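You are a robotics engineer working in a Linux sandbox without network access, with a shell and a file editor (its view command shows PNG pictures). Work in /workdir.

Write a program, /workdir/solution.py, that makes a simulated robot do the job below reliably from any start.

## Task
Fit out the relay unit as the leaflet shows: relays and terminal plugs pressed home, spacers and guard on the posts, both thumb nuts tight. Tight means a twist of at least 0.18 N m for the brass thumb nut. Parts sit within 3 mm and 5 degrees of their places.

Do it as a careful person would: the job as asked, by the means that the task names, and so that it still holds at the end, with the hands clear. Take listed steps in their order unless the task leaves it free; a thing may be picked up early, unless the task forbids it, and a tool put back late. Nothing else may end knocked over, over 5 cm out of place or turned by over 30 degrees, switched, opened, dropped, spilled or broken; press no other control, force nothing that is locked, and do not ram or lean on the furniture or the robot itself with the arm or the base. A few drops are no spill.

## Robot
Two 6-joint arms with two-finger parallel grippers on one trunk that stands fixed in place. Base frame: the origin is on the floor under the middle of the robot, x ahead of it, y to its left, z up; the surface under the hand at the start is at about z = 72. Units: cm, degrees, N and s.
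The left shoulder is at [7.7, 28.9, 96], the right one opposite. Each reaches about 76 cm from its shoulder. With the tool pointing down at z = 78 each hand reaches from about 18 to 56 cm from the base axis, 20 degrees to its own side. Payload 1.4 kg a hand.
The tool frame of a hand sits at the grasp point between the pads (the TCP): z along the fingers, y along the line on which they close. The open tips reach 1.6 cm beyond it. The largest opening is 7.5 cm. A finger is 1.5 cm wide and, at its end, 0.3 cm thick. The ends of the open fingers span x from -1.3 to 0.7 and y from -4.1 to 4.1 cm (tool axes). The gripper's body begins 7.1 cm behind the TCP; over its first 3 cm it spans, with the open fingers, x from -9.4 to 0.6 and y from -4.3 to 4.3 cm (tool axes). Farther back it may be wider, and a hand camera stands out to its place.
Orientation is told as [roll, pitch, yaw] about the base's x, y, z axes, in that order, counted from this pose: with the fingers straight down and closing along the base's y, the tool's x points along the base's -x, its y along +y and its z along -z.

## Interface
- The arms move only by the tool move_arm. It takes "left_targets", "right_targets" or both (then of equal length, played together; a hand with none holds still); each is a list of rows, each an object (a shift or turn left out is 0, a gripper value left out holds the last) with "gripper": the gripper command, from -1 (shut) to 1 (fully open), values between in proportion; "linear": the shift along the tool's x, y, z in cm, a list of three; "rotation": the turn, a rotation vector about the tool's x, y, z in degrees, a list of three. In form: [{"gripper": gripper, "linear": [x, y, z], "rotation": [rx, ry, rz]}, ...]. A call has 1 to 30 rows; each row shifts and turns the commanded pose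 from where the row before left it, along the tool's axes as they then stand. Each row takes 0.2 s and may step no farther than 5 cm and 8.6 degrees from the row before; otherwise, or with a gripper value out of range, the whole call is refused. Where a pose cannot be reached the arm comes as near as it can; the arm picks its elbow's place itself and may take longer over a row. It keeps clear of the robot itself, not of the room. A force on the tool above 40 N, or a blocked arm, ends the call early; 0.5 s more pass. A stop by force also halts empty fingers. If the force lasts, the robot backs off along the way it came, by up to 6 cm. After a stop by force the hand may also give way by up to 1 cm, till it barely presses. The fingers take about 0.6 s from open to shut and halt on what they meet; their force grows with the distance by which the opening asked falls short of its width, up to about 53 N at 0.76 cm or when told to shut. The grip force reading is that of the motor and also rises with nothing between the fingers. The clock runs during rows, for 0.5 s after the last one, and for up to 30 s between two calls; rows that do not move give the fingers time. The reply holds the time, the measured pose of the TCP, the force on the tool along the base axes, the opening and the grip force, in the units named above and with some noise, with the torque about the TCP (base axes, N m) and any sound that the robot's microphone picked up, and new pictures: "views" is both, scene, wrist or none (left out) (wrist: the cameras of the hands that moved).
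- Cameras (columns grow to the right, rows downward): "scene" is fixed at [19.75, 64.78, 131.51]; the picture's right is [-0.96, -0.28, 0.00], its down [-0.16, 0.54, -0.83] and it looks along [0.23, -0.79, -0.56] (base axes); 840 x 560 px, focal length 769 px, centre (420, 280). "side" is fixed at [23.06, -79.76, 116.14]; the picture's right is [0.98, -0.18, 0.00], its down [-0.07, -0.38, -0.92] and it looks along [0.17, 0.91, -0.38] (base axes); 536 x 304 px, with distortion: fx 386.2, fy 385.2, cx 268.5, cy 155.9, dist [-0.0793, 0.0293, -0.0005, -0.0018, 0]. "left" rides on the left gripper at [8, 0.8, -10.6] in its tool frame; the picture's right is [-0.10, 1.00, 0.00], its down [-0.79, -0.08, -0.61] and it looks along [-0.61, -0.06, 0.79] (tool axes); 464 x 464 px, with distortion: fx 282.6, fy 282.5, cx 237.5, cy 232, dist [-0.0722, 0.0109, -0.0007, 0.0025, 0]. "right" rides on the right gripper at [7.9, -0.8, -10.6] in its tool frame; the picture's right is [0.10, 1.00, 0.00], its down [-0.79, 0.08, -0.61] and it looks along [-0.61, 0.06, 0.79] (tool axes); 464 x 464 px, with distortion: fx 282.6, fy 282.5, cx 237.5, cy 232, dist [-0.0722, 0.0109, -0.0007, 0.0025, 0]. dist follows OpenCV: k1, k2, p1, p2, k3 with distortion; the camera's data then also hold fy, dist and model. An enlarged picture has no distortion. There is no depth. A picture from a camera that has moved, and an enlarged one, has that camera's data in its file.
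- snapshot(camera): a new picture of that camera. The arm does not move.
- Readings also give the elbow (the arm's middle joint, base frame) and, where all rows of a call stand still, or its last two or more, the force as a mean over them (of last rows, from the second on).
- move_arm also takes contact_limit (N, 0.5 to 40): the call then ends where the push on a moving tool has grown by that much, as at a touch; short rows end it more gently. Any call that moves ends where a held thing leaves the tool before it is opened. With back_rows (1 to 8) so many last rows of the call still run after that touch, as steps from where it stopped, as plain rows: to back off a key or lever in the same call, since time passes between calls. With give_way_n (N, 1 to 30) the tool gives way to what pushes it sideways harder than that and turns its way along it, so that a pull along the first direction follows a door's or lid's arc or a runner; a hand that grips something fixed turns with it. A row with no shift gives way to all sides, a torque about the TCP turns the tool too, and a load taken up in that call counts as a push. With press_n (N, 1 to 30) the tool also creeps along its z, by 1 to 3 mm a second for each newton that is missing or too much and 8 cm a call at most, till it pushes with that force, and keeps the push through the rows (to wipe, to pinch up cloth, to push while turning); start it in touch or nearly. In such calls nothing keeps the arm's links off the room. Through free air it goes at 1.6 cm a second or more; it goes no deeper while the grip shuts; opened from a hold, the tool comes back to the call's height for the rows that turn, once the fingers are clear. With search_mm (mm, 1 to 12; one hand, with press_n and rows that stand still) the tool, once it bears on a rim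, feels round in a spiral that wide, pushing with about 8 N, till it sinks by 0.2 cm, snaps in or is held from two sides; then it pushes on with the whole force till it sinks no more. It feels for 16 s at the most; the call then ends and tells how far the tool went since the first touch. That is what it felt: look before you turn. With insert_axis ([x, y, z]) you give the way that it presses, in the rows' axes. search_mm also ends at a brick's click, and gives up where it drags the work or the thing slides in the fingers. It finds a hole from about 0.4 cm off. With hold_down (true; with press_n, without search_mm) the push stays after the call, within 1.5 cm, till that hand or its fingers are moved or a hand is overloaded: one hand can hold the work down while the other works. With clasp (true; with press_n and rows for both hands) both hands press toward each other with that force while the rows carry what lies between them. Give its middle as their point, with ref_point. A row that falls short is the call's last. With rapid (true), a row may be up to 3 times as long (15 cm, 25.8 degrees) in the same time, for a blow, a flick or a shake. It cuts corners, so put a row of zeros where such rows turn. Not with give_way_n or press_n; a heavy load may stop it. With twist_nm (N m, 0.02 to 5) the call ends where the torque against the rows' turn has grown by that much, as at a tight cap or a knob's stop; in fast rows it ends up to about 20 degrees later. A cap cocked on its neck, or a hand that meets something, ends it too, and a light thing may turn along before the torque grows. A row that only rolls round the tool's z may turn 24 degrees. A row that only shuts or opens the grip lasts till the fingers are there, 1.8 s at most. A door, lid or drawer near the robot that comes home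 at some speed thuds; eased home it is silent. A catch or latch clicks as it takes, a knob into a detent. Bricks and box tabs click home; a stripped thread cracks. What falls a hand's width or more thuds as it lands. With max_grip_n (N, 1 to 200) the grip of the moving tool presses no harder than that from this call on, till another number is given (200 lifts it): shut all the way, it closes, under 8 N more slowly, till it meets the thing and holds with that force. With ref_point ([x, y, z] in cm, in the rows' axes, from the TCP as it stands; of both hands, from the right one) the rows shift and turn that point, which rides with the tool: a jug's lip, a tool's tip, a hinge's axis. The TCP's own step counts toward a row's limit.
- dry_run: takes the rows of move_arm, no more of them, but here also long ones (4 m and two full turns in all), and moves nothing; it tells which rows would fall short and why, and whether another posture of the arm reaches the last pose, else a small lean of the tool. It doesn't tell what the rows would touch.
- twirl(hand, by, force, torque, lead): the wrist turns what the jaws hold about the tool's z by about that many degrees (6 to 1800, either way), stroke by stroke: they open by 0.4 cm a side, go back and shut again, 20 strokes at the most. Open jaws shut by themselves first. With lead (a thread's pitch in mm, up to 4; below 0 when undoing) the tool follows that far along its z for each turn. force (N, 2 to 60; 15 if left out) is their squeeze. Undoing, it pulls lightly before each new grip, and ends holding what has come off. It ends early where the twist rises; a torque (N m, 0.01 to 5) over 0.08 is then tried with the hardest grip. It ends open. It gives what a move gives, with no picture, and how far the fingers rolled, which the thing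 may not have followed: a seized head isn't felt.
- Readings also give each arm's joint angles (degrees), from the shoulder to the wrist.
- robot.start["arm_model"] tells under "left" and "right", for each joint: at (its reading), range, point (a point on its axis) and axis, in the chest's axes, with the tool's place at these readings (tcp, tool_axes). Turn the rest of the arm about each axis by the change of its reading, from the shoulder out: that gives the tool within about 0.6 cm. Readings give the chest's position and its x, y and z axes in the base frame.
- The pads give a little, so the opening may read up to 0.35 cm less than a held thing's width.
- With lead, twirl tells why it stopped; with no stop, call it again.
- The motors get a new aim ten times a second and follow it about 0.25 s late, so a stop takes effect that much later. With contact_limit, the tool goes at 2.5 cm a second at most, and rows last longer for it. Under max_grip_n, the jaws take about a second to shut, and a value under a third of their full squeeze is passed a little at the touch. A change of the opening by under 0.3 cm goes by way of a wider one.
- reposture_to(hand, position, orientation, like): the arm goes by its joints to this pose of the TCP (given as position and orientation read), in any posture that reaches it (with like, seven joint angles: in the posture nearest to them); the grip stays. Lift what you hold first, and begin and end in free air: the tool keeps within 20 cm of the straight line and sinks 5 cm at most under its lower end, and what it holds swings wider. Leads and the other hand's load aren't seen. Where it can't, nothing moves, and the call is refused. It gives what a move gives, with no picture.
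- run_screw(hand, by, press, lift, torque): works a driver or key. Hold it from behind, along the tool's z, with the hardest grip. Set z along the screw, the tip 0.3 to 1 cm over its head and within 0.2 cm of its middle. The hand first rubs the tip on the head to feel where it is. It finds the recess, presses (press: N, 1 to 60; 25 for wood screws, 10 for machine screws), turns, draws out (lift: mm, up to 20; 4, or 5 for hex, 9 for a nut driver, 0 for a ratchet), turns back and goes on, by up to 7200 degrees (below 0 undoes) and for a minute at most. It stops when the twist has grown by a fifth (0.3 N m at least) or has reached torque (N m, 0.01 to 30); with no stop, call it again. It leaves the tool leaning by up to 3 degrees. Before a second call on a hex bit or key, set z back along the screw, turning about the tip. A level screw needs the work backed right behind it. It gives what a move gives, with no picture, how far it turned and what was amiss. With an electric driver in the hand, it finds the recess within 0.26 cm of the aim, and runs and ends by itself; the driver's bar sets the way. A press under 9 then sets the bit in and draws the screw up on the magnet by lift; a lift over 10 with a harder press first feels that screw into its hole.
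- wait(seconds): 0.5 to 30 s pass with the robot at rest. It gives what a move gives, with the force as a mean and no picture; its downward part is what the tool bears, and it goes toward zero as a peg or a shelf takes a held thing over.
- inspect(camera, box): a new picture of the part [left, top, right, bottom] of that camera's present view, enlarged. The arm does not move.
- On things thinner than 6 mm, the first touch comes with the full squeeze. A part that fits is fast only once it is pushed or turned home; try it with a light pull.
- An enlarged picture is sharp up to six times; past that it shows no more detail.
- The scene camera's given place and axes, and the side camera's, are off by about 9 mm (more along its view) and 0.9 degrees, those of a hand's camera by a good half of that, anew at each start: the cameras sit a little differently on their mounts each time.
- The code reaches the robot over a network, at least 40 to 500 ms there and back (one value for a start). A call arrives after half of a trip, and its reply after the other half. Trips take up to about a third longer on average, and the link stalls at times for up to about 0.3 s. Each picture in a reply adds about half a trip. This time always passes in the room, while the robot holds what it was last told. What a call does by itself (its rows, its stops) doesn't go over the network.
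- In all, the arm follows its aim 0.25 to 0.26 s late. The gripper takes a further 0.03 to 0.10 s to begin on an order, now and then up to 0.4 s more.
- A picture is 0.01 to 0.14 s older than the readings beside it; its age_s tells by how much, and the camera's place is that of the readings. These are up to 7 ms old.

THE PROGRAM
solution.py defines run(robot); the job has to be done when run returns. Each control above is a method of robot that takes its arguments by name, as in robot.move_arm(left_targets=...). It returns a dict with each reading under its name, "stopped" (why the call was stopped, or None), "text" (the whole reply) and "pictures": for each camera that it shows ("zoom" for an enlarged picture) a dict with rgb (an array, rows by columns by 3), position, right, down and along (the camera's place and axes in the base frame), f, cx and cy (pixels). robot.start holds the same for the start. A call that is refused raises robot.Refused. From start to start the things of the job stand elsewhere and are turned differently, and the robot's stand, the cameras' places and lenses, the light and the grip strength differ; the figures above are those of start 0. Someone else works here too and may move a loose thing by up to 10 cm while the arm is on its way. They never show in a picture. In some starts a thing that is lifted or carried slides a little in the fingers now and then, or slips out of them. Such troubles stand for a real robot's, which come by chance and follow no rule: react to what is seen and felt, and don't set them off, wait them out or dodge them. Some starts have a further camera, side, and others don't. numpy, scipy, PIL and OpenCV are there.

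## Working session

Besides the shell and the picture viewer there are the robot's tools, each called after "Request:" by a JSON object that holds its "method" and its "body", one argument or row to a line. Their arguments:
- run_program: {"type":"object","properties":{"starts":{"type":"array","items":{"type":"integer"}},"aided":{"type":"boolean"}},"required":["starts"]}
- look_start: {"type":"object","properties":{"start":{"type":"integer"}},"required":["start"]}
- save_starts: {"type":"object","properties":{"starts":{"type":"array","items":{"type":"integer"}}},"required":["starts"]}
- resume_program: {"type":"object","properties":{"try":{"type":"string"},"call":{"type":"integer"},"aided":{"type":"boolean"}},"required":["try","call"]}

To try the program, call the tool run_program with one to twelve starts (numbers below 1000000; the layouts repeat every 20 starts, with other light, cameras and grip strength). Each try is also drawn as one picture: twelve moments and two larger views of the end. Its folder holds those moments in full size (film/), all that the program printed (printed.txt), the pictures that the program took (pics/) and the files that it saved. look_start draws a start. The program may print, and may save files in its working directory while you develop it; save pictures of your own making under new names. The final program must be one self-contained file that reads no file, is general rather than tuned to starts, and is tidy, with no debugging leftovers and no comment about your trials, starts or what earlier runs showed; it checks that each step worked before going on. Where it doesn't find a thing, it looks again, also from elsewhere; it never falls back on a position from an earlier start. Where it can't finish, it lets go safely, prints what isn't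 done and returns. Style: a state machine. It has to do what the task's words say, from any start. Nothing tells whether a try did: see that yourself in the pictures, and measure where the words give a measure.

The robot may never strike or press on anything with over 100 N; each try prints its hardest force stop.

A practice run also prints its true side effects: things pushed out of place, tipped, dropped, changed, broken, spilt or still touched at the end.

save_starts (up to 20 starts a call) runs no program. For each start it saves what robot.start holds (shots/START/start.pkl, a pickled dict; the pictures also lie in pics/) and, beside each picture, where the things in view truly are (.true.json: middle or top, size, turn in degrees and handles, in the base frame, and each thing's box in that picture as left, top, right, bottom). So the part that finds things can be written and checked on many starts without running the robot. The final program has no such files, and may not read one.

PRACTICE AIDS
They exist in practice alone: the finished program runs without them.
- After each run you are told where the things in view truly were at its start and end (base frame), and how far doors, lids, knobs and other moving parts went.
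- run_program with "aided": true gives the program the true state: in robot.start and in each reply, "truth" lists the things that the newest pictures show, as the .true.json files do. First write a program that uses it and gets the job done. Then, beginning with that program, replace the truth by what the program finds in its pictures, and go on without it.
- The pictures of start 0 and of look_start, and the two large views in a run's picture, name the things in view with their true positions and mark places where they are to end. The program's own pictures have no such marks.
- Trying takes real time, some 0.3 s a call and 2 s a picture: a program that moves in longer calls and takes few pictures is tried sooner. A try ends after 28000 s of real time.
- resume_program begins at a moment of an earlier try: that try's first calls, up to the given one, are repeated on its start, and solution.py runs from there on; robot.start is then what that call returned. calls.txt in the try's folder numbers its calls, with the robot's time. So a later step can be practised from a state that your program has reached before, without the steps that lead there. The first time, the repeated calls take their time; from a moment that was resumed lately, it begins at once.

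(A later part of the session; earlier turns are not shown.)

View /workdir/view/a.png

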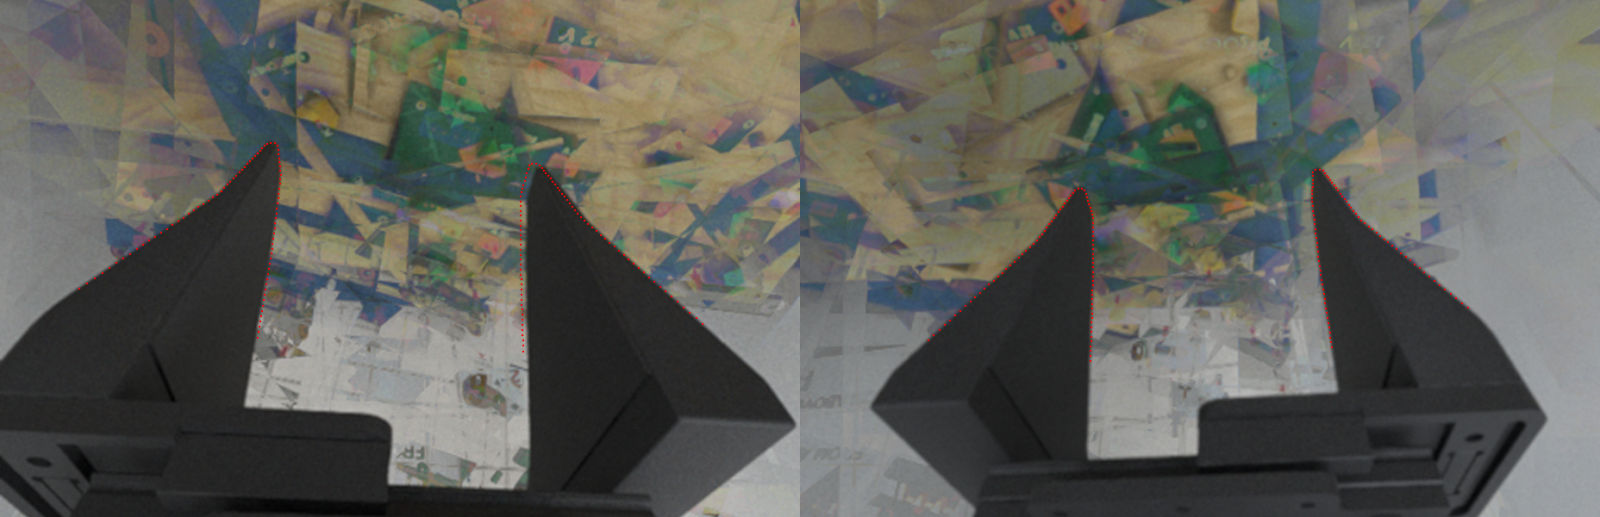

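```bash
cd /workdir; wc -l src/*.py dev/*.py; cat src/a_geometry.py src/b_models.py
```

```text
    91 src/a_geometry.py
   222 src/b_models.py
   219 src/c_vision.py
   153 src/d_kin.py
   127 src/e_arm.py
    83 src/f_space.py
   122 src/g_bench.py
    15 dev/brd.py
     6 dev/build.py
    19 dev/cal1.py
    21 dev/cal2.py
    25 dev/cal3.py
    28 dev/cal3b.py
    39 dev/cal4.py
    39 dev/cal5.py
    10 dev/col1.py
  1017 dev/core.py
   174 dev/core0.py
    26 dev/dv.py
   131 dev/ef.py
    15 dev/exp1.py
    24 dev/hook.py
    30 dev/kin.py
     4 dev/mf.py
    14 dev/mont.py
    33 dev/mp.py
    21 dev/mu.py
    20 dev/ortho.py
    51 dev/rb.py
    19 dev/t1.py
    21 dev/t10.py
    15 dev/t2.py
     9 dev/t3.py
    14 dev/t4.py
    30 dev/t5.py
     7 dev/t6.py
    11 dev/t7.py
    12 dev/t8.py
    28 dev/t9.py
  2945 total
import cv2
import numpy as np
from scipy.spatial import ConvexHull
from scipy.spatial.transform import Rotation

cv2.setNumThreads(1)

# ------------------------------------------------------------------ geometry
# Lengths are in cm and angles in degrees. A pose is a 4 x 4 matrix; most helpers take stacks of them.

EX, EY, EZ = np.eye(3)
RAD = np.pi / 180
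POINTING_DOWN = np.diag([-1.0, 1.0, -1.0])


def norm(v):
    return np.linalg.norm(v, axis=-1)


def unit(v):
    v = np.asarray(v, float)
    return v / np.maximum(norm(v), 1e-12)[..., None]


def rotation(vector):
    vector = np.asarray(vector, float)
    return Rotation.from_rotvec(vector.reshape(-1, 3) * RAD).as_matrix().reshape(vector.shape[:-1] + (3, 3))


def rotation_vector(T):
    R = T[..., :3, :3]
    return Rotation.from_matrix(R.reshape(-1, 3, 3)).as_rotvec().reshape(R.shape[:-1]) / RAD


def pose(R=np.eye(3), p=(0.0, 0.0, 0.0)):
    R, p = np.asarray(R, float), np.asarray(p, float)
    T = np.zeros(np.broadcast_shapes(R.shape[:-2], p.shape[:-1]) + (4, 4))
    T[..., :3, :3], T[..., :3, 3], T[..., 3, 3] = R, p, 1
    return T


def shift(x=0.0, y=0.0, z=0.0):
    return pose(p=(x, y, z))


def turn(axis, angle):
    return pose(rotation(np.multiply.outer(angle, axis)))


def inverse(T):
    R = np.swapaxes(T[..., :3, :3], -1, -2)
    return pose(R, -(R @ T[..., :3, 3:])[..., 0])


def apply(T, points):
    moved = np.asarray(points) @ np.swapaxes(T[..., :3, :3], -1, -2)
    return moved + (T[..., None, :3, 3] if T.ndim > 2 else T[:3, 3])


def twist(x):
    x = np.asarray(x, float)
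    return pose(rotation(x[..., 3:]), x[..., :3])


def untwist(T):
    return np.concatenate([T[..., :3, 3], rotation_vector(T)], -1)


def gap(A, B):
    """Distance and angle between two poses."""
    x = untwist(inverse(A) @ B)
    return norm(x[..., :3]), norm(x[..., 3:])


def between(A, B, count):
    """Poses along the straight way from A to B, without A."""
    return A @ twist(np.outer(np.arange(1, count + 1) / count, untwist(inverse(A) @ B)))


def angle_between(a, b):
    return np.arccos(np.clip((unit(a) * unit(b)).sum(-1), -1, 1)) / RAD


def swing(a, b):
    """The smallest rotation that takes direction a to direction b."""
    return rotation(unit(np.cross(a, b)) * angle_between(a, b)[..., None])


def tool_pose(position, yaw=0.0, lean=0.0):
    """A tool that points down, leans toward its camera and is turned about the vertical."""
    return pose(rotation(EZ * yaw) @ rotation(-EY * lean) @ POINTING_DOWN, position)


# -------------------------------------------------------------------- shapes

def rectangle(x0, x1, y0, y1, z):
    return np.array([(x0, y0, z), (x1, y0, z), (x1, y1, z), (x0, y1, z)], float)


def circle(x, y, z, radius, corners=16):
    a = np.arange(corners) * 2 * np.pi / corners
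    return np.c_[x + radius * np.cos(a), y + radius * np.sin(a), np.full(corners, z)]


def rounded(half_x, half_y, radius, z):
    a = (np.arange(4)[:, None] * 90 + np.linspace(0, 90, 4)).ravel() * RAD
    corners = np.repeat([(1, 1), (-1, 1), (-1, -1), (1, -1)], 4, axis=0) * (half_x - radius, half_y - radius)
    return np.c_[corners + radius * np.c_[np.cos(a), np.sin(a)], np.full(16, z)]


def face_planes(points):
    planes = ConvexHull(points).equations
    return planes[np.unique(planes.round(4), axis=0, return_index=True)[1]]


def scatter(polygon, count):
    """Evenly spread points on a convex polygon."""
    a, b = polygon[1:-1] - polygon[0], polygon[2:] - polygon[0]
    share = np.r_[0, np.cumsum(norm(np.cross(a, b)) + 1e-12)]
    place = np.interp((np.arange(count) + 0.5) / max(count, 1) * share[-1], share, np.arange(len(share)))
    k, far, side = place.astype(int), np.sqrt(place % 1)[:, None], (np.arange(count)[:, None] * 0.618034 + 0.5) % 1
    return polygon[0] + far * (a[k] * side + b[k] * (1 - side))


def area_vector(polygon):
    return np.cross(polygon, np.roll(polygon, -1, 0)).sum(0) / 2


class Shape:
    """A rigid thing as a camera sees it: edges, coloured spots on its surface, and convex solids."""

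    def __init__(self, grain=0.2):
        self.grain = grain
        self.solids, self.lines, self.spots = [], [], []

    def line(self, a, b, left, right, blended=False):
        self.lines.append((a, b, left, right, blended, norm(b - a) / (0.6 * self.grain)))

    def face(self, polygon, normal, colour, weight=1.0, fineness=1.0):
        area = norm(area_vector(polygon))
        if colour and area > 0.01:
            count = max(1, round(area * fineness / self.grain ** 2))
            self.spots += [(p, normal, colour, weight * area / count) for p in scatter(polygon, count)]

    def loft(self, rings, colour, top=None, smooth=False, blended=(), unseen=()):
        """A convex solid through rings of corners. Smooth sides and blended rings show only as an outline."""
        rings = np.array(rings, float)
        count, centre = rings.shape[1], rings.mean((0, 1))

        def outward(polygon, tint):
            normal = unit(area_vector(polygon))
            normal *= np.sign(normal @ (polygon.mean(0) - centre))
            self.face(polygon, normal, tint)
            return normal

        sides = [[outward(np.array([a[i - 1], a[i], b[i], b[i - 1]]), colour) for i in range(count)]
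                 for a, b in zip(rings, rings[1:])]
        normals = [[outward(rings[0], top or colour)] * count] + sides + [[outward(rings[-1], top or colour)] * count]
        for k, ring in enumerate(rings):
            for i in range(count):
                if k not in unseen:
                    self.line(ring[i - 1], ring[i], normals[k][i], normals[k + 1][i], k in blended)
                if k < len(sides):
                    self.line(ring[i], rings[k + 1][i], sides[k][i], sides[k][(i + 1) % count], smooth)
        self.solids.append((rings.reshape(-1, 3), face_planes(rings.reshape(-1, 3))))

    def block(self, x0, x1, y0, y1, z0, z1, colour, **options):
        self.loft([rectangle(x0, x1, y0, y1, z) for z in (z0, z1)], colour, **options)

    def rod(self, x, y, z0, z1, radius, colour, corners=24, **options):
        self.loft([circle(x, y, z, radius, corners) for z in (z0, z1)], colour, smooth=True, **options)

    def mark(self, polygon, normal, colour, weight=2.0):
        """A flat patch of another colour."""
        polygon = np.array(polygon, float)
        inward = np.cross(area_vector(polygon), np.roll(polygon, -1, 0) - polygon)
        if self.spots:
            offsets = np.array([spot[0] for spot in self.spots])[:, None] - polygon
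            covered = ((offsets * inward).sum(-1) > 0).all(1) & (abs(offsets[:, 0] @ normal) < 0.1)
            self.spots = [spot for spot, gone in zip(self.spots, covered) if not gone]
        self.face(polygon, normal, colour, weight, 2)
        for i in range(len(polygon)):
            self.line(polygon[i - 1], polygon[i], normal, normal)

    def finish(self):
        a, b, left, right, blended, length = map(np.array, zip(*self.lines))
        counts = np.maximum(1, np.round(length)).astype(int)
        k = np.repeat(np.arange(len(a)), counts)
        along = np.concatenate([(np.arange(c) + 0.5) / c for c in counts])[:, None]
        self.edge, self.tangent = a[k] + (b - a)[k] * along, unit(b - a)[k]
        self.edge_normals, self.blended = np.stack([left[k], right[k]]), blended[k]
        self.edge_weight = np.minimum(1, length / counts)[k]
        self.corners = np.concatenate([corners for corners, _ in self.solids] or [self.edge])
        self.bounds = np.array([self.corners.min(0), self.corners.max(0)])
        self.centre, self.radius = self.bounds.mean(0), norm(np.ptp(self.bounds, axis=0)) / 2
        if self.spots:
            spot, normal, colour, area = map(np.array, zip(*self.spots))
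            bare = np.flatnonzero(~self.hides(spot + 0.03 * normal, spot + 0.04 * normal))
            bare = np.random.default_rng(0).permutation(bare)
            self.spot, self.spot_normal, self.spot_area = spot[bare], normal[bare], area[bare]
            self.colours, self.spot_colour = np.unique(colour[bare], return_inverse=True)
        return self

    def hides(self, points, eye):
        """Which points have a solid between them and the eye."""
        hidden = np.zeros(len(points), bool)
        for _, planes in self.solids:
            a = points @ planes[:, :3].T + planes[:, 3] + 0.012
            b = eye @ planes[:, :3].T + planes[:, 3] + 0.012
            t = a / np.where(a == b, 1e-12, a - b)
            enter = np.where(a > 0, np.where(b <= 0, t, 2), 0).max(1)
            hidden |= enter < np.where((a <= 0) & (b > 0), t, 1).min(1)
        return hidden


# ----------------------------------------------------------- the job's things
# The work frame has its origin in the middle of the circuit board's top, x away from the robot and z up.
# A part's frame has its origin in the middle of the face it is seated on, and the work frame's axes once fitted.

TABLE_Z, BOARD_Z = -1.96, -1.06
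BOARD = (-17.15, 6.7, -25.0, 19.8)
SOCKET_X, SOCKET_YS, SOCKET_Z = 1.8, (-3.7, 0.0, 3.7), 1.0
RELAY_PINS = ((-0.8, 0.65), (-0.8, -0.65), (0.8, 0.35), (0.8, -0.35))
HEADER_X, HEADER_PITCH, HEADER_Z = -2.9, 0.88, 0.77
HEADERS = {'orange': (5.0, 2), 'green': (0.5, 3), 'blue': (-4.6, 4)}
POST_X, POST_YS, POST_Z = 1.8, (-6.8, 6.8), 6.6
SPACER_HEIGHT, GUARD_THICKNESS, NUT_HEIGHT = 4.9, 0.3, 1.3
LEAFLET_WIDTH, LEAFLET_TOP = 42.0, np.array([13.6, 0.0, 29.0])


def header_offsets(ways):
    return (np.arange(ways) - (ways - 1) / 2) * HEADER_PITCH


def fixture_shape():
    """The bare relay unit on its wooden board."""
    s = Shape(1.2)
    s.block(*BOARD, TABLE_Z, BOARD_Z, None)
    s.face(rectangle(*BOARD, BOARD_Z), EZ, 'wood', 0.15, 0.25)
    s.grain = 0.45
    s.block(-5.3, 5.3, -8.5, 8.5, BOARD_Z, -0.56, None)
    s.block(-4.8, 4.8, -8.0, 8.0, -0.16, 0.0, None, unseen=(0,))
    s.face(rectangle(-4.8, 4.8, -8.0, 8.0, 0.0), EZ, 'circuit', 1.0, 0.5)
    for y in SOCKET_YS:
        s.block(SOCKET_X - 1.4, SOCKET_X + 1.4, y - 1.1, y + 1.1, 0.0, SOCKET_Z, 'dark')
    for colour, (y, ways) in HEADERS.items():
        half = ways * HEADER_PITCH / 2 + 0.37
        s.mark(rectangle(HEADER_X - 0.97, HEADER_X + 0.97, y - half, y + half, 0.0), EZ, colour)
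        for offset in header_offsets(ways):
            s.rod(HEADER_X, y + offset, 0.1, HEADER_Z, 0.13, None, 12, unseen=(0, 1))
    for y in POST_YS:
        s.rod(POST_X, y, 0.0, POST_Z - 1.1, 0.3, None, unseen=(0, 1))
        for x in (-4.1, 4.1):
            s.mark(circle(x, 7.3 * np.sign(y), 0.07, 0.355), EZ, None)
    return s.finish()


def relay_shape():
    s, height, radius = Shape(), 3.42, 0.12
    s.block(-1.35, 1.35, -1.05, 1.05, 0.0, 0.36, 'dark')
    rings = [rounded(1.35 - radius * (1 - c), 1.05 - radius * (1 - c), radius * max(c, 0.05), height - radius * (1 - up))
             for c, up in ((1, 0), (0.866, 0.5), (0.5, 0.866), (0, 1))]
    s.loft([rounded(1.35, 1.05, radius, 0.36)] + rings, 'yellow', smooth=True, blended=(1, 2, 3, 4), unseen=(0,))
    s.mark(rectangle(-0.6, 1.22, -0.86, 0.86, height), EZ, 'pale', 1.0)
    s.mark(rectangle(-1.22, -0.73, -0.39, 0.39, height + 0.06), EZ, 'red', 4.0)
    for x, y in RELAY_PINS:
        s.loft([circle(x, y, z, r, 12) for z, r in ((0, 0.13), (-0.6, 0.13), (-0.7, 0.05))], None,
               smooth=True, blended=(1, 2), unseen=(0,))
    return s.finish()


def plug_shape(colour):
    s, ways = Shape(0.17), HEADERS[colour][1]
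    half = ways * HEADER_PITCH / 2 + 0.15
    s.block(-0.75, 0.75, -half, half, 0.0, 2.0, colour)
    for y in header_offsets(ways):
        s.mark(circle(0, y, 2.035, 0.266), EZ, 'grey', 3.0)
        s.mark([(-0.75, y + side, z) for side, z in ((-0.25, 0.6), (0.25, 0.6), (0.25, 1.08), (-0.25, 1.08))],
               -EX, 'black', 3.0)
    return s.finish()


def ring_shape(radius, height, corners, side, top):
    s = Shape(0.17)
    s.rod(0, 0, 0, height, radius, side, corners, top=top)
    for z, normal in ((0, -EZ), (height, EZ)):
        s.mark(circle(0, 0, z, 0.335), normal, None)
    return s.finish()


def guard_shape():
    s = Shape(0.4)
    s.block(-1.9, 1.9, -8.0, 8.0, 0.0, GUARD_THICKNESS, None, top='metal')
    for y in POST_YS:
        s.mark(circle(0, y, GUARD_THICKNESS, 0.38, 24), EZ, None)
    return s.finish()


def finger_shape(opening):
    """Both fingers in the tool frame, with the edges that the hand's camera sees against the background."""
    outline = np.array([(0.58, 2.154, -4.5), (0.561, 0.762, -1.1), (0.58, 0.274, 1.6), (0.58, 0, 1.6),
                        (-0.555, 0.009, 1.6), (-2.0, 0.022, 0), (-3.87, 0.153, -2)])
    tip = np.r_[outline[1:6], [(0.58, 0, -1.1), (-0.555, 0.274, 1.6), (-2.0, 0.5, 0), (-3.0, 0, -1.1), (-3.0, 0.76, -1.1)]]
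    root = np.r_[tip[tip[:, 2] == -1.1], rectangle(-6.5, 0.58, 0, 2.154, -4.5), rectangle(-9.4, 0.58, 0, 2.4, -5.8)]
    s = Shape(0.25)
    for side in (-1, 1):
        line, *solids = ((points + EY * opening / 2) * (1, side, 1) for points in (outline, tip, root))
        for a, b in zip(line, line[1:]):
            s.line(a, b, EX, EX)
        s.solids += [(corners, face_planes(corners)) for corners in solids]
    body = np.r_[rectangle(-9.4, 0.7, -6.2, 6.2, -5.8), rectangle(-9.4, 0.7, -6.2, 6.2, -10)]
    s.solids.append((body, face_planes(body)))
    return s.finish()
```

```bash
cd /workdir; cat src/c_vision.py src/d_kin.py
```

```text
# -------------------------------------------------------------------- vision

def above(x, level, width):
    return np.clip((x - level) / width, -1, 1)


def below(x, level, width):
    return np.clip((level - x) / width, -1, 1)


def all_of(*tests):
    return np.minimum.reduce(tests)


# Each colour is a test, from -1 to 1, on log(red / green), log(blue / green) and the log brightness,
# all relative to the gripper's grey.
COLOURS = {
    'yellow': lambda r, b, v: all_of(below(b, -0.55, 0.12), below(r + 0.1 * b, 0.22, 0.06), above(r, -0.15, 0.1)),
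    'brass': lambda r, b, v: all_of(below(b, -0.48, 0.08), below(r + 0.3 * b, 0.14, 0.06), above(r, -0.1, 0.1)),
    'tarnish': lambda r, b, v: np.maximum(COLOURS['brass'](r, b, v), np.minimum(below(v, 0.3, 0.3), below(b, 0, 0.1)) * 0.5),
    'orange': lambda r, b, v: all_of(above(r + 0.2 * b, 0.25, 0.07), below(b, -0.1, 0.1)),
    'red': lambda r, b, v: all_of(above(r, 0.35, 0.15), above(b + 0.5 * r, -0.1, 0.1)),
    'green': lambda r, b, v: all_of(below(r, -0.3, 0.12), below(b - 0.36 * r, -0.04, 0.06)),
    'circuit': lambda r, b, v: all_of(below(r, -0.14, 0.08), below(b, 0.0, 0.06)),
    'blue': lambda r, b, v: all_of(above(b + 0.2 * r, 0.215, 0.035), below(r, -0.1, 0.1)),
    'wood': lambda r, b, v: all_of(below(b, -0.14, 0.08), above(b, -0.55, 0.1), above(r, -0.03, 0.06), below(r, 0.3, 0.06)),
    'table': lambda r, b, v: all_of(above(b, 0.1, 0.05), below(r, -0.14, 0.06), below(b + 0.2 * r, 0.215, 0.035)),
    'pale': lambda r, b, v: all_of(below(np.hypot(r, b), 0.16, 0.06), above(v, 0.25, 0.2)),
    'metal': lambda r, b, v: all_of(below(np.hypot(r + 0.03, b - 0.04), 0.19, 0.06), above(v, 0.1, 0.2)),
    'grey': lambda r, b, v: below(np.hypot(r, b), 0.27, 0.1),
    'dark': lambda r, b, v: all_of(below(v, 0.3, 0.25), below(np.hypot(r, b), 0.35, 0.15)),
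    'black': lambda r, b, v: all_of(below(v, 0.0, 0.3), below(np.hypot(r, b), 0.35, 0.12)),
}


def log_colour(rgb):
    return np.log(rgb.astype(np.float32) + 12)


class View:
    """An undistorted picture with its camera's pose and a depth map of what is known to be in the way."""

    COARSE = 4

    def __init__(self, picture, T, grey):
        self.rgb, self.T, self.grey = picture['rgb'], T, grey
        self.f, self.c = picture['f'], np.array([picture['cx'], picture['cy']]) - 0.5
        self.size = np.array(self.rgb.shape[1::-1])
        self.cover = np.zeros(self.size[::-1] // self.COARSE + 1, np.float32)
        self.masks, self.tone = {}, None

    def project(self, points):
        """Pixels for points in the camera's frame."""
        return points[..., :2] * (self.f / np.maximum(points[..., 2:], 0.1)) + self.c

    def pixels(self, points):
        return self.project(apply(inverse(self.T), points))

    def rays(self, pixels):
        flat = (np.asarray(pixels, float) - self.c) / self.f
        return np.concatenate([flat, np.ones(flat.shape[:-1] + (1,))], -1)

    def at_height(self, pixels, z):
        rays = self.rays(pixels) @ self.T[:3, :3].T
        return self.T[:3, 3] + rays * ((z - self.T[2, 3]) / np.minimum(rays[..., 2], -1e-3))[..., None]

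    def obstruct(self, shape, T):
        """Notes that a shape hides what lies behind it."""
        M = inverse(self.T) @ T
        for corners, planes in shape.solids:
            X = apply(M, corners)
            if X[:, 2].max() < 1:
                continue
            cells = self.project(X) / self.COARSE
            (u0, v0), (u1, v1) = np.clip([cells.min(0) - 2, cells.max(0) + 2], 0, self.cover.shape[::-1]).astype(int)
            if u1 > u0 and v1 > v0:
                rays = self.rays((np.stack(np.meshgrid(np.arange(u0, u1), np.arange(v0, v1)), -1) + 0.5) * self.COARSE)
                normals = planes[:, :3] @ M[:3, :3].T
                slope = rays @ normals.T
                depth = (normals @ M[:3, 3] - planes[:, 3] + 0.06) / np.where(slope == 0, 1e-9, slope)
                enter, leave = np.where(slope < 0, depth, 0.1).max(-1), np.where(slope >= 0, depth, 1e3).min(-1)
                patch = self.cover[v0:v1, u0:u1]
                patch[:] = np.maximum(patch, np.where(enter < leave, 1 / enter, 0))

    def shows(self, points, border=4):
        """Pixels of points in the camera's frame, and which of them are in the picture and not covered."""
        u = self.project(points)
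        inside = np.clip(u, border, self.size - 1 - border)
        cell = (inside * (1 / self.COARSE)).astype(int)
        free = self.cover[cell[..., 1], cell[..., 0]] * (points[..., 2] - 0.25) < 1
        return inside, free & (inside[..., 0] == u[..., 0]) & (inside[..., 1] == u[..., 1]) & (points[..., 2] > 1)

    def mask(self, colour):
        """A colour's test for every other pixel."""
        if colour not in self.masks:
            small = cv2.resize(self.rgb, None, fx=0.5, fy=0.5, interpolation=cv2.INTER_AREA)
            red, green, blue = np.moveaxis(log_colour(small) - self.grey, -1, 0)
            test = COLOURS[colour](red - green, blue - green, np.maximum(np.maximum(red, green), blue))
            self.masks[colour] = cv2.GaussianBlur(test.astype(np.float32), (0, 0), 0.6).astype(np.float16)
        return self.masks[colour]

    def edges_near(self, u, across, reach):
        """The offset and the strength of the likeliest edge along short lines through the pixels u."""
        steps = np.arange(-reach - 2, reach + 2.01, 0.5)
        grid = u[:, None] + steps[:, None] * across[:, None]
        along = (across[:, ::-1] * (-1.2, 1.2))[:, None]
        if self.tone is None:
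            self.tone = np.sqrt(self.rgb.astype(np.float32) + 8) * 16
        profile = sum(cv2.remap(self.tone, (grid + k * along).astype(np.float32), None, cv2.INTER_LINEAR,
                                borderMode=cv2.BORDER_REPLICATE) for k in (-1, 0, 1))
        slope = norm(profile[:, 4:] + profile[:, 3:-1] - profile[:, 1:-3] - profile[:, :-4]) / 9
        before, here, after, steps = slope[:, :-2], slope[:, 1:-1], slope[:, 2:], steps[3:-3]
        merit = np.minimum(here, 14 + 0.15 * here) * np.exp(-(steps / reach) ** 2) * ((here >= before) & (here > after))
        best = np.arange(len(u)), merit.argmax(1)
        a, b, c = before[best], here[best], after[best]
        offset = steps[best[1]] + 0.5 * np.clip(0.5 * (a - c) / np.minimum(a - 2 * b + c, -1e-6), -1, 1)
        return offset, np.clip((b - 2.5) / 10, 0, 1) * (merit[best] > 0)


def spread(T, pivot, axes, shifts, turns):
    """Own-frame twists of a pose: one for each shift along and turn about the given axes through the pivot."""
    axes = T[:3, :3].T @ axes
    lever = np.cross(apply(inverse(T), pivot), axes.T).T * RAD
    return np.block([[axes, lever], [np.zeros((3, 3)), axes]]) * np.r_[shifts, turns]


def colour_match(shape, views, poses, count=None):
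    """For each pose, how much of the pictures its colours explain, and how much of them it covers."""
    spots, normals = shape.spot[:count], shape.spot_normal[:count]
    area = shape.spot_area[:count] * len(shape.spot) / len(spots)
    explained = covered = 0
    for view in views:
        M = inverse(view.T) @ poses
        X, eye = apply(M, spots), inverse(M)[..., :3, 3]
        u, seen = view.shows(X, 1)
        facing = np.maximum(eye @ normals.T - (spots * normals).sum(1), 0)
        size = area * facing * seen / np.maximum(X[..., 2], 1) ** 3
        u = (u * 0.5).astype(int)
        masks = np.stack([view.mask(colour) for colour in shape.colours])
        explained = explained + (size * masks[shape.spot_colour[:count], u[..., 1], u[..., 0]]).sum(-1)
        covered = covered + size.sum(-1)
    return explained, covered


def anneal(shape, views, starts, twists, rounds=6, tries=60, count=250, step=1.0):
    """Moves each start by random mixes of its twists to where the colours match best."""
    random = np.random.default_rng(1)
    starts, twists = np.asarray(starts), np.asarray(twists)
    mean = np.zeros((len(starts), 1, 6))
    scale = np.tile(np.eye(6) * step, (len(starts), 1, 1))
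    worth = 0.004 * colour_match(shape, views, starts, count)[1].mean()
    for _ in range(rounds):
        z = mean + random.normal(size=(len(starts), tries, 6)) @ scale
        z[:, :1] = mean
        poses = starts[:, None] @ twist(z @ np.swapaxes(twists, 1, 2))
        merit = np.array([colour_match(shape, views, row, count)[0] for row in poses]) - worth * (z * z).sum(-1)
        order = np.argsort(-merit, axis=1)
        elite = np.take_along_axis(z, order[:, :max(6, tries // 7), None], 1) - mean
        variance = np.swapaxes(elite, 1, 2) @ elite / elite.shape[1]
        mean = mean + elite.mean(1, keepdims=True)
        scale = np.swapaxes(np.linalg.cholesky(0.6 * variance + 0.25 * np.swapaxes(scale, 1, 2) @ scale), 1, 2)
    best = np.arange(len(starts)), order[:, 0]
    return poses[best], merit[best]


class Fit:
    """A pose that lays a shape's edges on those in the pictures, near a prior pose with the given twists."""

    def __init__(self, shape, views, start, prior, twists, reaches=(7, 4, 3, 2.5)):
        self.T, self.support, self.seen, self.information = start, 0.0, 0, np.zeros((6, 6))
        whiten = np.linalg.inv(twists)
        for reach in reaches:
            pairs = [pair for pair in (self.pair(shape, view, reach) for view in views) if pair]
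            if not pairs:
                break
            points, normals, offsets, strength, share = map(np.concatenate, zip(*pairs))
            for k in range(4):
                miss = (apply(self.T, points) * normals).sum(1) - offsets
                own = normals @ self.T[:3, :3]
                J = np.c_[own, np.cross(points, own) * RAD]
                weight = share * strength / (1 + (miss * (3 + k) / reach) ** 2) ** 2
                weight *= 4 / max(1, share.sum() / 40)
                self.information = J.T @ (J * weight[:, None])
                pull = J.T @ (weight * miss) + whiten.T @ whiten @ untwist(inverse(prior) @ self.T)
                self.T = self.T @ twist(-np.linalg.solve(self.information + whiten.T @ whiten, pull))
            self.seen = share.sum()
            self.support = (share * strength * (abs(miss) < 1.2)).sum() / self.seen
        self.surprise = norm(whiten @ untwist(inverse(prior) @ self.T))
        self.explained, self.covered = colour_match(shape, views, self.T) if shape.spots else (0.0, 0.0)
        self.match = self.explained / max(self.covered, 1e-9)

    def pair(self, shape, view, reach):
        """Edge points, each with the plane through the camera on which it was seen, scaled to pixels."""
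        M = inverse(view.T) @ self.T
        eye = inverse(M)[:3, 3]
        a, b = (shape.edge_normals * unit(eye - shape.edge)).sum(-1)
        sharp = (np.maximum(a, b) > 0.12) & ((np.minimum(a, b) > 0.06) | (np.minimum(a, b) < 0))
        X = apply(M, shape.edge)
        u, seen = view.shows(X)
        k = np.flatnonzero(seen & np.where(shape.blended, a * b < 0, sharp))
        k = k[~shape.hides(shape.edge[k], eye)]
        if len(k) < 6:
            return None
        along = unit(view.project(X[k] + 0.01 * shape.tangent[k] @ M[:3, :3].T) - u[k])
        across = along[:, ::-1] * (-1, 1)
        offset, strength = view.edges_near(u[k], across, reach)
        line = np.c_[across * view.f, -((u[k] - view.c) * across).sum(1) - offset]
        normals = line / X[k, 2:] @ view.T[:3, :3].T
        return shape.edge[k], normals, normals @ view.T[:3, 3], strength, shape.edge_weight[k]


def refit(shape, views, prior, twists, rounds=6, tries=80):
    """The best fit near a prior pose: by edges alone, or after a search by colour."""
    starts = [prior, anneal(shape, views, [prior], [twists], rounds, tries, 400)[0][0]]
    fits = [Fit(shape, views, start, prior, twists) for start in starts]
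    scale = max(max(fit.covered for fit in fits), 1e-9)
    return max(fits, key=lambda fit: fit.support + fit.explained / scale - 0.004 * fit.surprise ** 2)


# ---------------------------------------------------------------- kinematics

class Kinematics:
    """Closed-form kinematics in the joints azimuth, shoulder, elbow, wrist pitch, wrist yaw and roll."""

    MASSES = (1.5, 1.0, 0.45, 0.4, 0.7)

    def __init__(self, start, side):
        model = start['arm_model'][side]
        real = [0, 1, 3, 4, 5, 6]
        chest = np.array(start['chest position'])
        points, axes = np.array(model['point'])[real] + chest, unit(np.array(model['axis'])[real])
        tool = pose(Rotation.from_matrix(np.array(model['tool_axes']).T).as_matrix(), model['tcp'] + chest)
        wrist = points[5] + axes[5] * ((points[4] - points[5]) @ axes[5])
        self.base = np.r_[points[0, :2], points[1, 2]]
        self.offset = norm(points[1] - self.base)
        self.links = norm(np.diff([points[1], points[2], points[3], wrist], axis=0))
        self.wrist = apply(inverse(tool), wrist)
        signs = np.array([axes[0, 2], -1, 1, 1, 1, 1])
        limits = (np.array(model['range'])[real] - np.array(model['at'])[real, None]) * signs[:, None]
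        limits = np.sort(limits, axis=1) + self.joints(tool)[:, None]
        limits[2, 0] = 0
        limits[4:] = np.outer(np.ptp(limits[4:], axis=1) / 2, (-1, 1))
        self.low, self.high = limits.T

    def joints(self, T):
        """Joint angles for tool poses; the elbow angle is negative where a pose is too far."""
        upper, fore, hand = self.links
        R = T[..., :3, :3]
        wrist = T[..., :3, 3] + R @ self.wrist - self.base
        azimuth = np.arctan2(wrist[..., 1], wrist[..., 0])
        c, s = np.cos(azimuth)[..., None], np.sin(azimuth)[..., None]
        out, across, up = c * R[..., 0, :] + s * R[..., 1, :], c * R[..., 1, :] - s * R[..., 0, :], R[..., 2, :]
        pitch = np.arctan2(out[..., 2], -up[..., 2])
        ahead = np.cos(pitch)[..., None] * out + np.sin(pitch)[..., None] * up
        r = norm(wrist[..., :2]) - self.offset - hand * np.sin(pitch)
        h = wrist[..., 2] + hand * np.cos(pitch)
        cosine = (r * r + h * h - upper ** 2 - fore ** 2) / (2 * upper * fore)
        elbow = np.where(cosine < 1, np.arccos(np.clip(cosine, -1, 1)), 1 - cosine)
        shoulder = np.arctan2(h, r) + np.arctan2(fore * np.sin(elbow), upper + fore * np.cos(elbow))
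        return np.stack([azimuth, shoulder, elbow, shoulder - elbow - pitch, np.arcsin(np.clip(across[..., 2], -1, 1)),
                         np.arctan2(ahead[..., 1], -ahead[..., 0])], -1) / RAD

    def chain(self, q):
        """The tool pose, and a point and the axis of each joint."""
        azimuth, shoulder, elbow, wrist, yaw, roll = np.moveaxis(np.asarray(q) * RAD, -1, 0)[..., None]
        out, across = np.cos(azimuth) * EX + np.sin(azimuth) * EY, np.cos(azimuth) * EY - np.sin(azimuth) * EX
        pitch = shoulder - elbow - wrist
        along, ahead = np.sin(pitch) * out - np.cos(pitch) * EZ, np.cos(pitch) * out + np.sin(pitch) * EZ
        p1 = self.base + self.offset * out
        p2 = p1 + self.links[0] * (np.cos(shoulder) * out + np.sin(shoulder) * EZ)
        p3 = p2 + self.links[1] * (np.cos(shoulder - elbow) * out + np.sin(shoulder - elbow) * EZ)
        p4 = p3 + self.links[2] * along
        z, side = np.cos(yaw) * along + np.sin(yaw) * across, np.cos(yaw) * across - np.sin(yaw) * along
        R = np.stack([np.sin(roll) * side - np.cos(roll) * ahead, np.cos(roll) * side + np.sin(roll) * ahead, z], -1)
        points = np.stack([self.base + 0 * out, p1, p2, p3, p4, p4], -2)
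        axes = np.stack([EZ + 0 * out, -across, across, across, ahead, z], -2)
        return pose(R, p4 - R @ self.wrist), points, axes

    def tool(self, q):
        return self.chain(q)[0]

    def jacobian(self, q):
        """Shift and turn of the tool, in base axes, for a degree of each joint."""
        T, points, axes = self.chain(q)
        return np.r_[np.cross(axes, T[:3, 3] - points).T * RAD, axes.T]

    def load(self, q):
        """Torque of the arm's own weight on each joint (N m)."""
        T, points, axes = self.chain(q)
        hand = T[..., :3, 3] + T[..., :3, :3] @ (-3, 0, -9)
        ends = np.concatenate([points[..., 1:, :], hand[..., None, :]], -2)
        centres = (ends[..., :-1, :] + ends[..., 1:, :]) / 2
        centres[..., -1, :] = hand
        borne = np.triu(np.ones((6, 6)))[:, 1:] * self.MASSES
        lever = borne @ centres - borne.sum(1)[:, None] * points
        return (np.cross(lever, -0.0981 * EZ) * axes).sum(-1)

    def room(self, q):
        """How far the nearest joint is from its limit."""
        return np.minimum(q - self.low, self.high - q).min(-1)


class Calibration:
    """Where the tool and its camera truly are in the work frame, learnt from sightings of the unit.

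    The parameters are joint offsets, the joints' sag under load, the pose of the arm's base and the camera's mount.
    """

    SIGMA = np.r_[[2.0] * 6, 0.01, 0.15, 0.25, 0.6, 0.6, 0.01, 4.0, 4.0, 0.8, 0.6, 0.6, 0.6, [0.4] * 3, [0.5] * 3]

    def __init__(self, kinematics, mount):
        self.kinematics, self.mount = kinematics, mount
        self.origin = np.array([48.0, -3.0, 74.0])
        self.sigma = self.SIGMA.copy()
        self.x, self.covariance = np.zeros(24), np.diag(self.sigma ** 2)
        self.sightings = []

    def frame(self, x):
        base = self.kinematics.base
        return pose(p=base - self.origin) @ twist(x[12:18]) @ pose(p=-base)

    def bend(self, q, x):
        return x[:6] + x[6:12] * self.kinematics.load(q)

    def tool(self, q, x=None):
        x = self.x if x is None else x
        return self.frame(x) @ self.kinematics.tool(q + self.bend(q, x))

    def camera(self, q, x=None):
        x = self.x if x is None else x
        return self.tool(q, x) @ self.mount @ twist(x[18:])

    def joints(self, T):
        """The joint readings at which the tool is at T."""
        q = self.kinematics.joints(inverse(self.frame(self.x)) @ T)
        return q - self.bend(q - self.bend(q, self.x), self.x)

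    def slopes(self, q):
        """How the unit seems to shift and turn with each parameter."""
        camera = self.camera(q)
        return np.stack([untwist(camera @ inverse(self.camera(q, self.x + step))) / 1e-3
                         for step in np.eye(24) * 1e-3], -1)

    def slack(self, q):
        """Covariance of what the parameters cannot explain."""
        twists = spread(np.eye(4), self.tool(q)[:3, 3], np.eye(3), [0.06] * 3, [0.16] * 3)
        return twists @ twists.T

    def doubt(self, q):
        """Twists by which the unit may seem to be off in a picture taken at q."""
        J = self.slopes(q)
        return np.linalg.cholesky(J @ self.covariance @ J.T + self.slack(q))

    def add(self, q, camera, information):
        noise = np.linalg.inv(information + 1e-3 * np.eye(6)) + self.slack(q)
        self.sightings.append((q, camera, np.linalg.inv(np.linalg.cholesky(noise))))
        self.solve()

    def solve(self):
        q, cameras, whiten = map(np.array, zip(*self.sightings))
        for k in range(3):
            miss = (whiten @ untwist(self.camera(q) @ inverse(cameras))[..., None])[..., 0]
            trust = 1 / (1 + (miss ** 2).sum(1) / 20) if k else np.ones(len(q))
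            J = whiten @ self.slopes(q)
            self.covariance = np.linalg.inv(np.einsum('n,nij,nik', trust, J, J) + np.diag(self.sigma ** -2))
            self.x = self.x + self.covariance @ (np.einsum('n,nij,ni', trust, J, miss) - self.x / self.sigma ** 2)

    def fix_mount(self, mount):
        self.mount, self.x[18:], self.sigma[18:] = mount, 0, (0.02, 0.02, 0.02, 0.1, 0.1, 0.1)
        self.solve()
```

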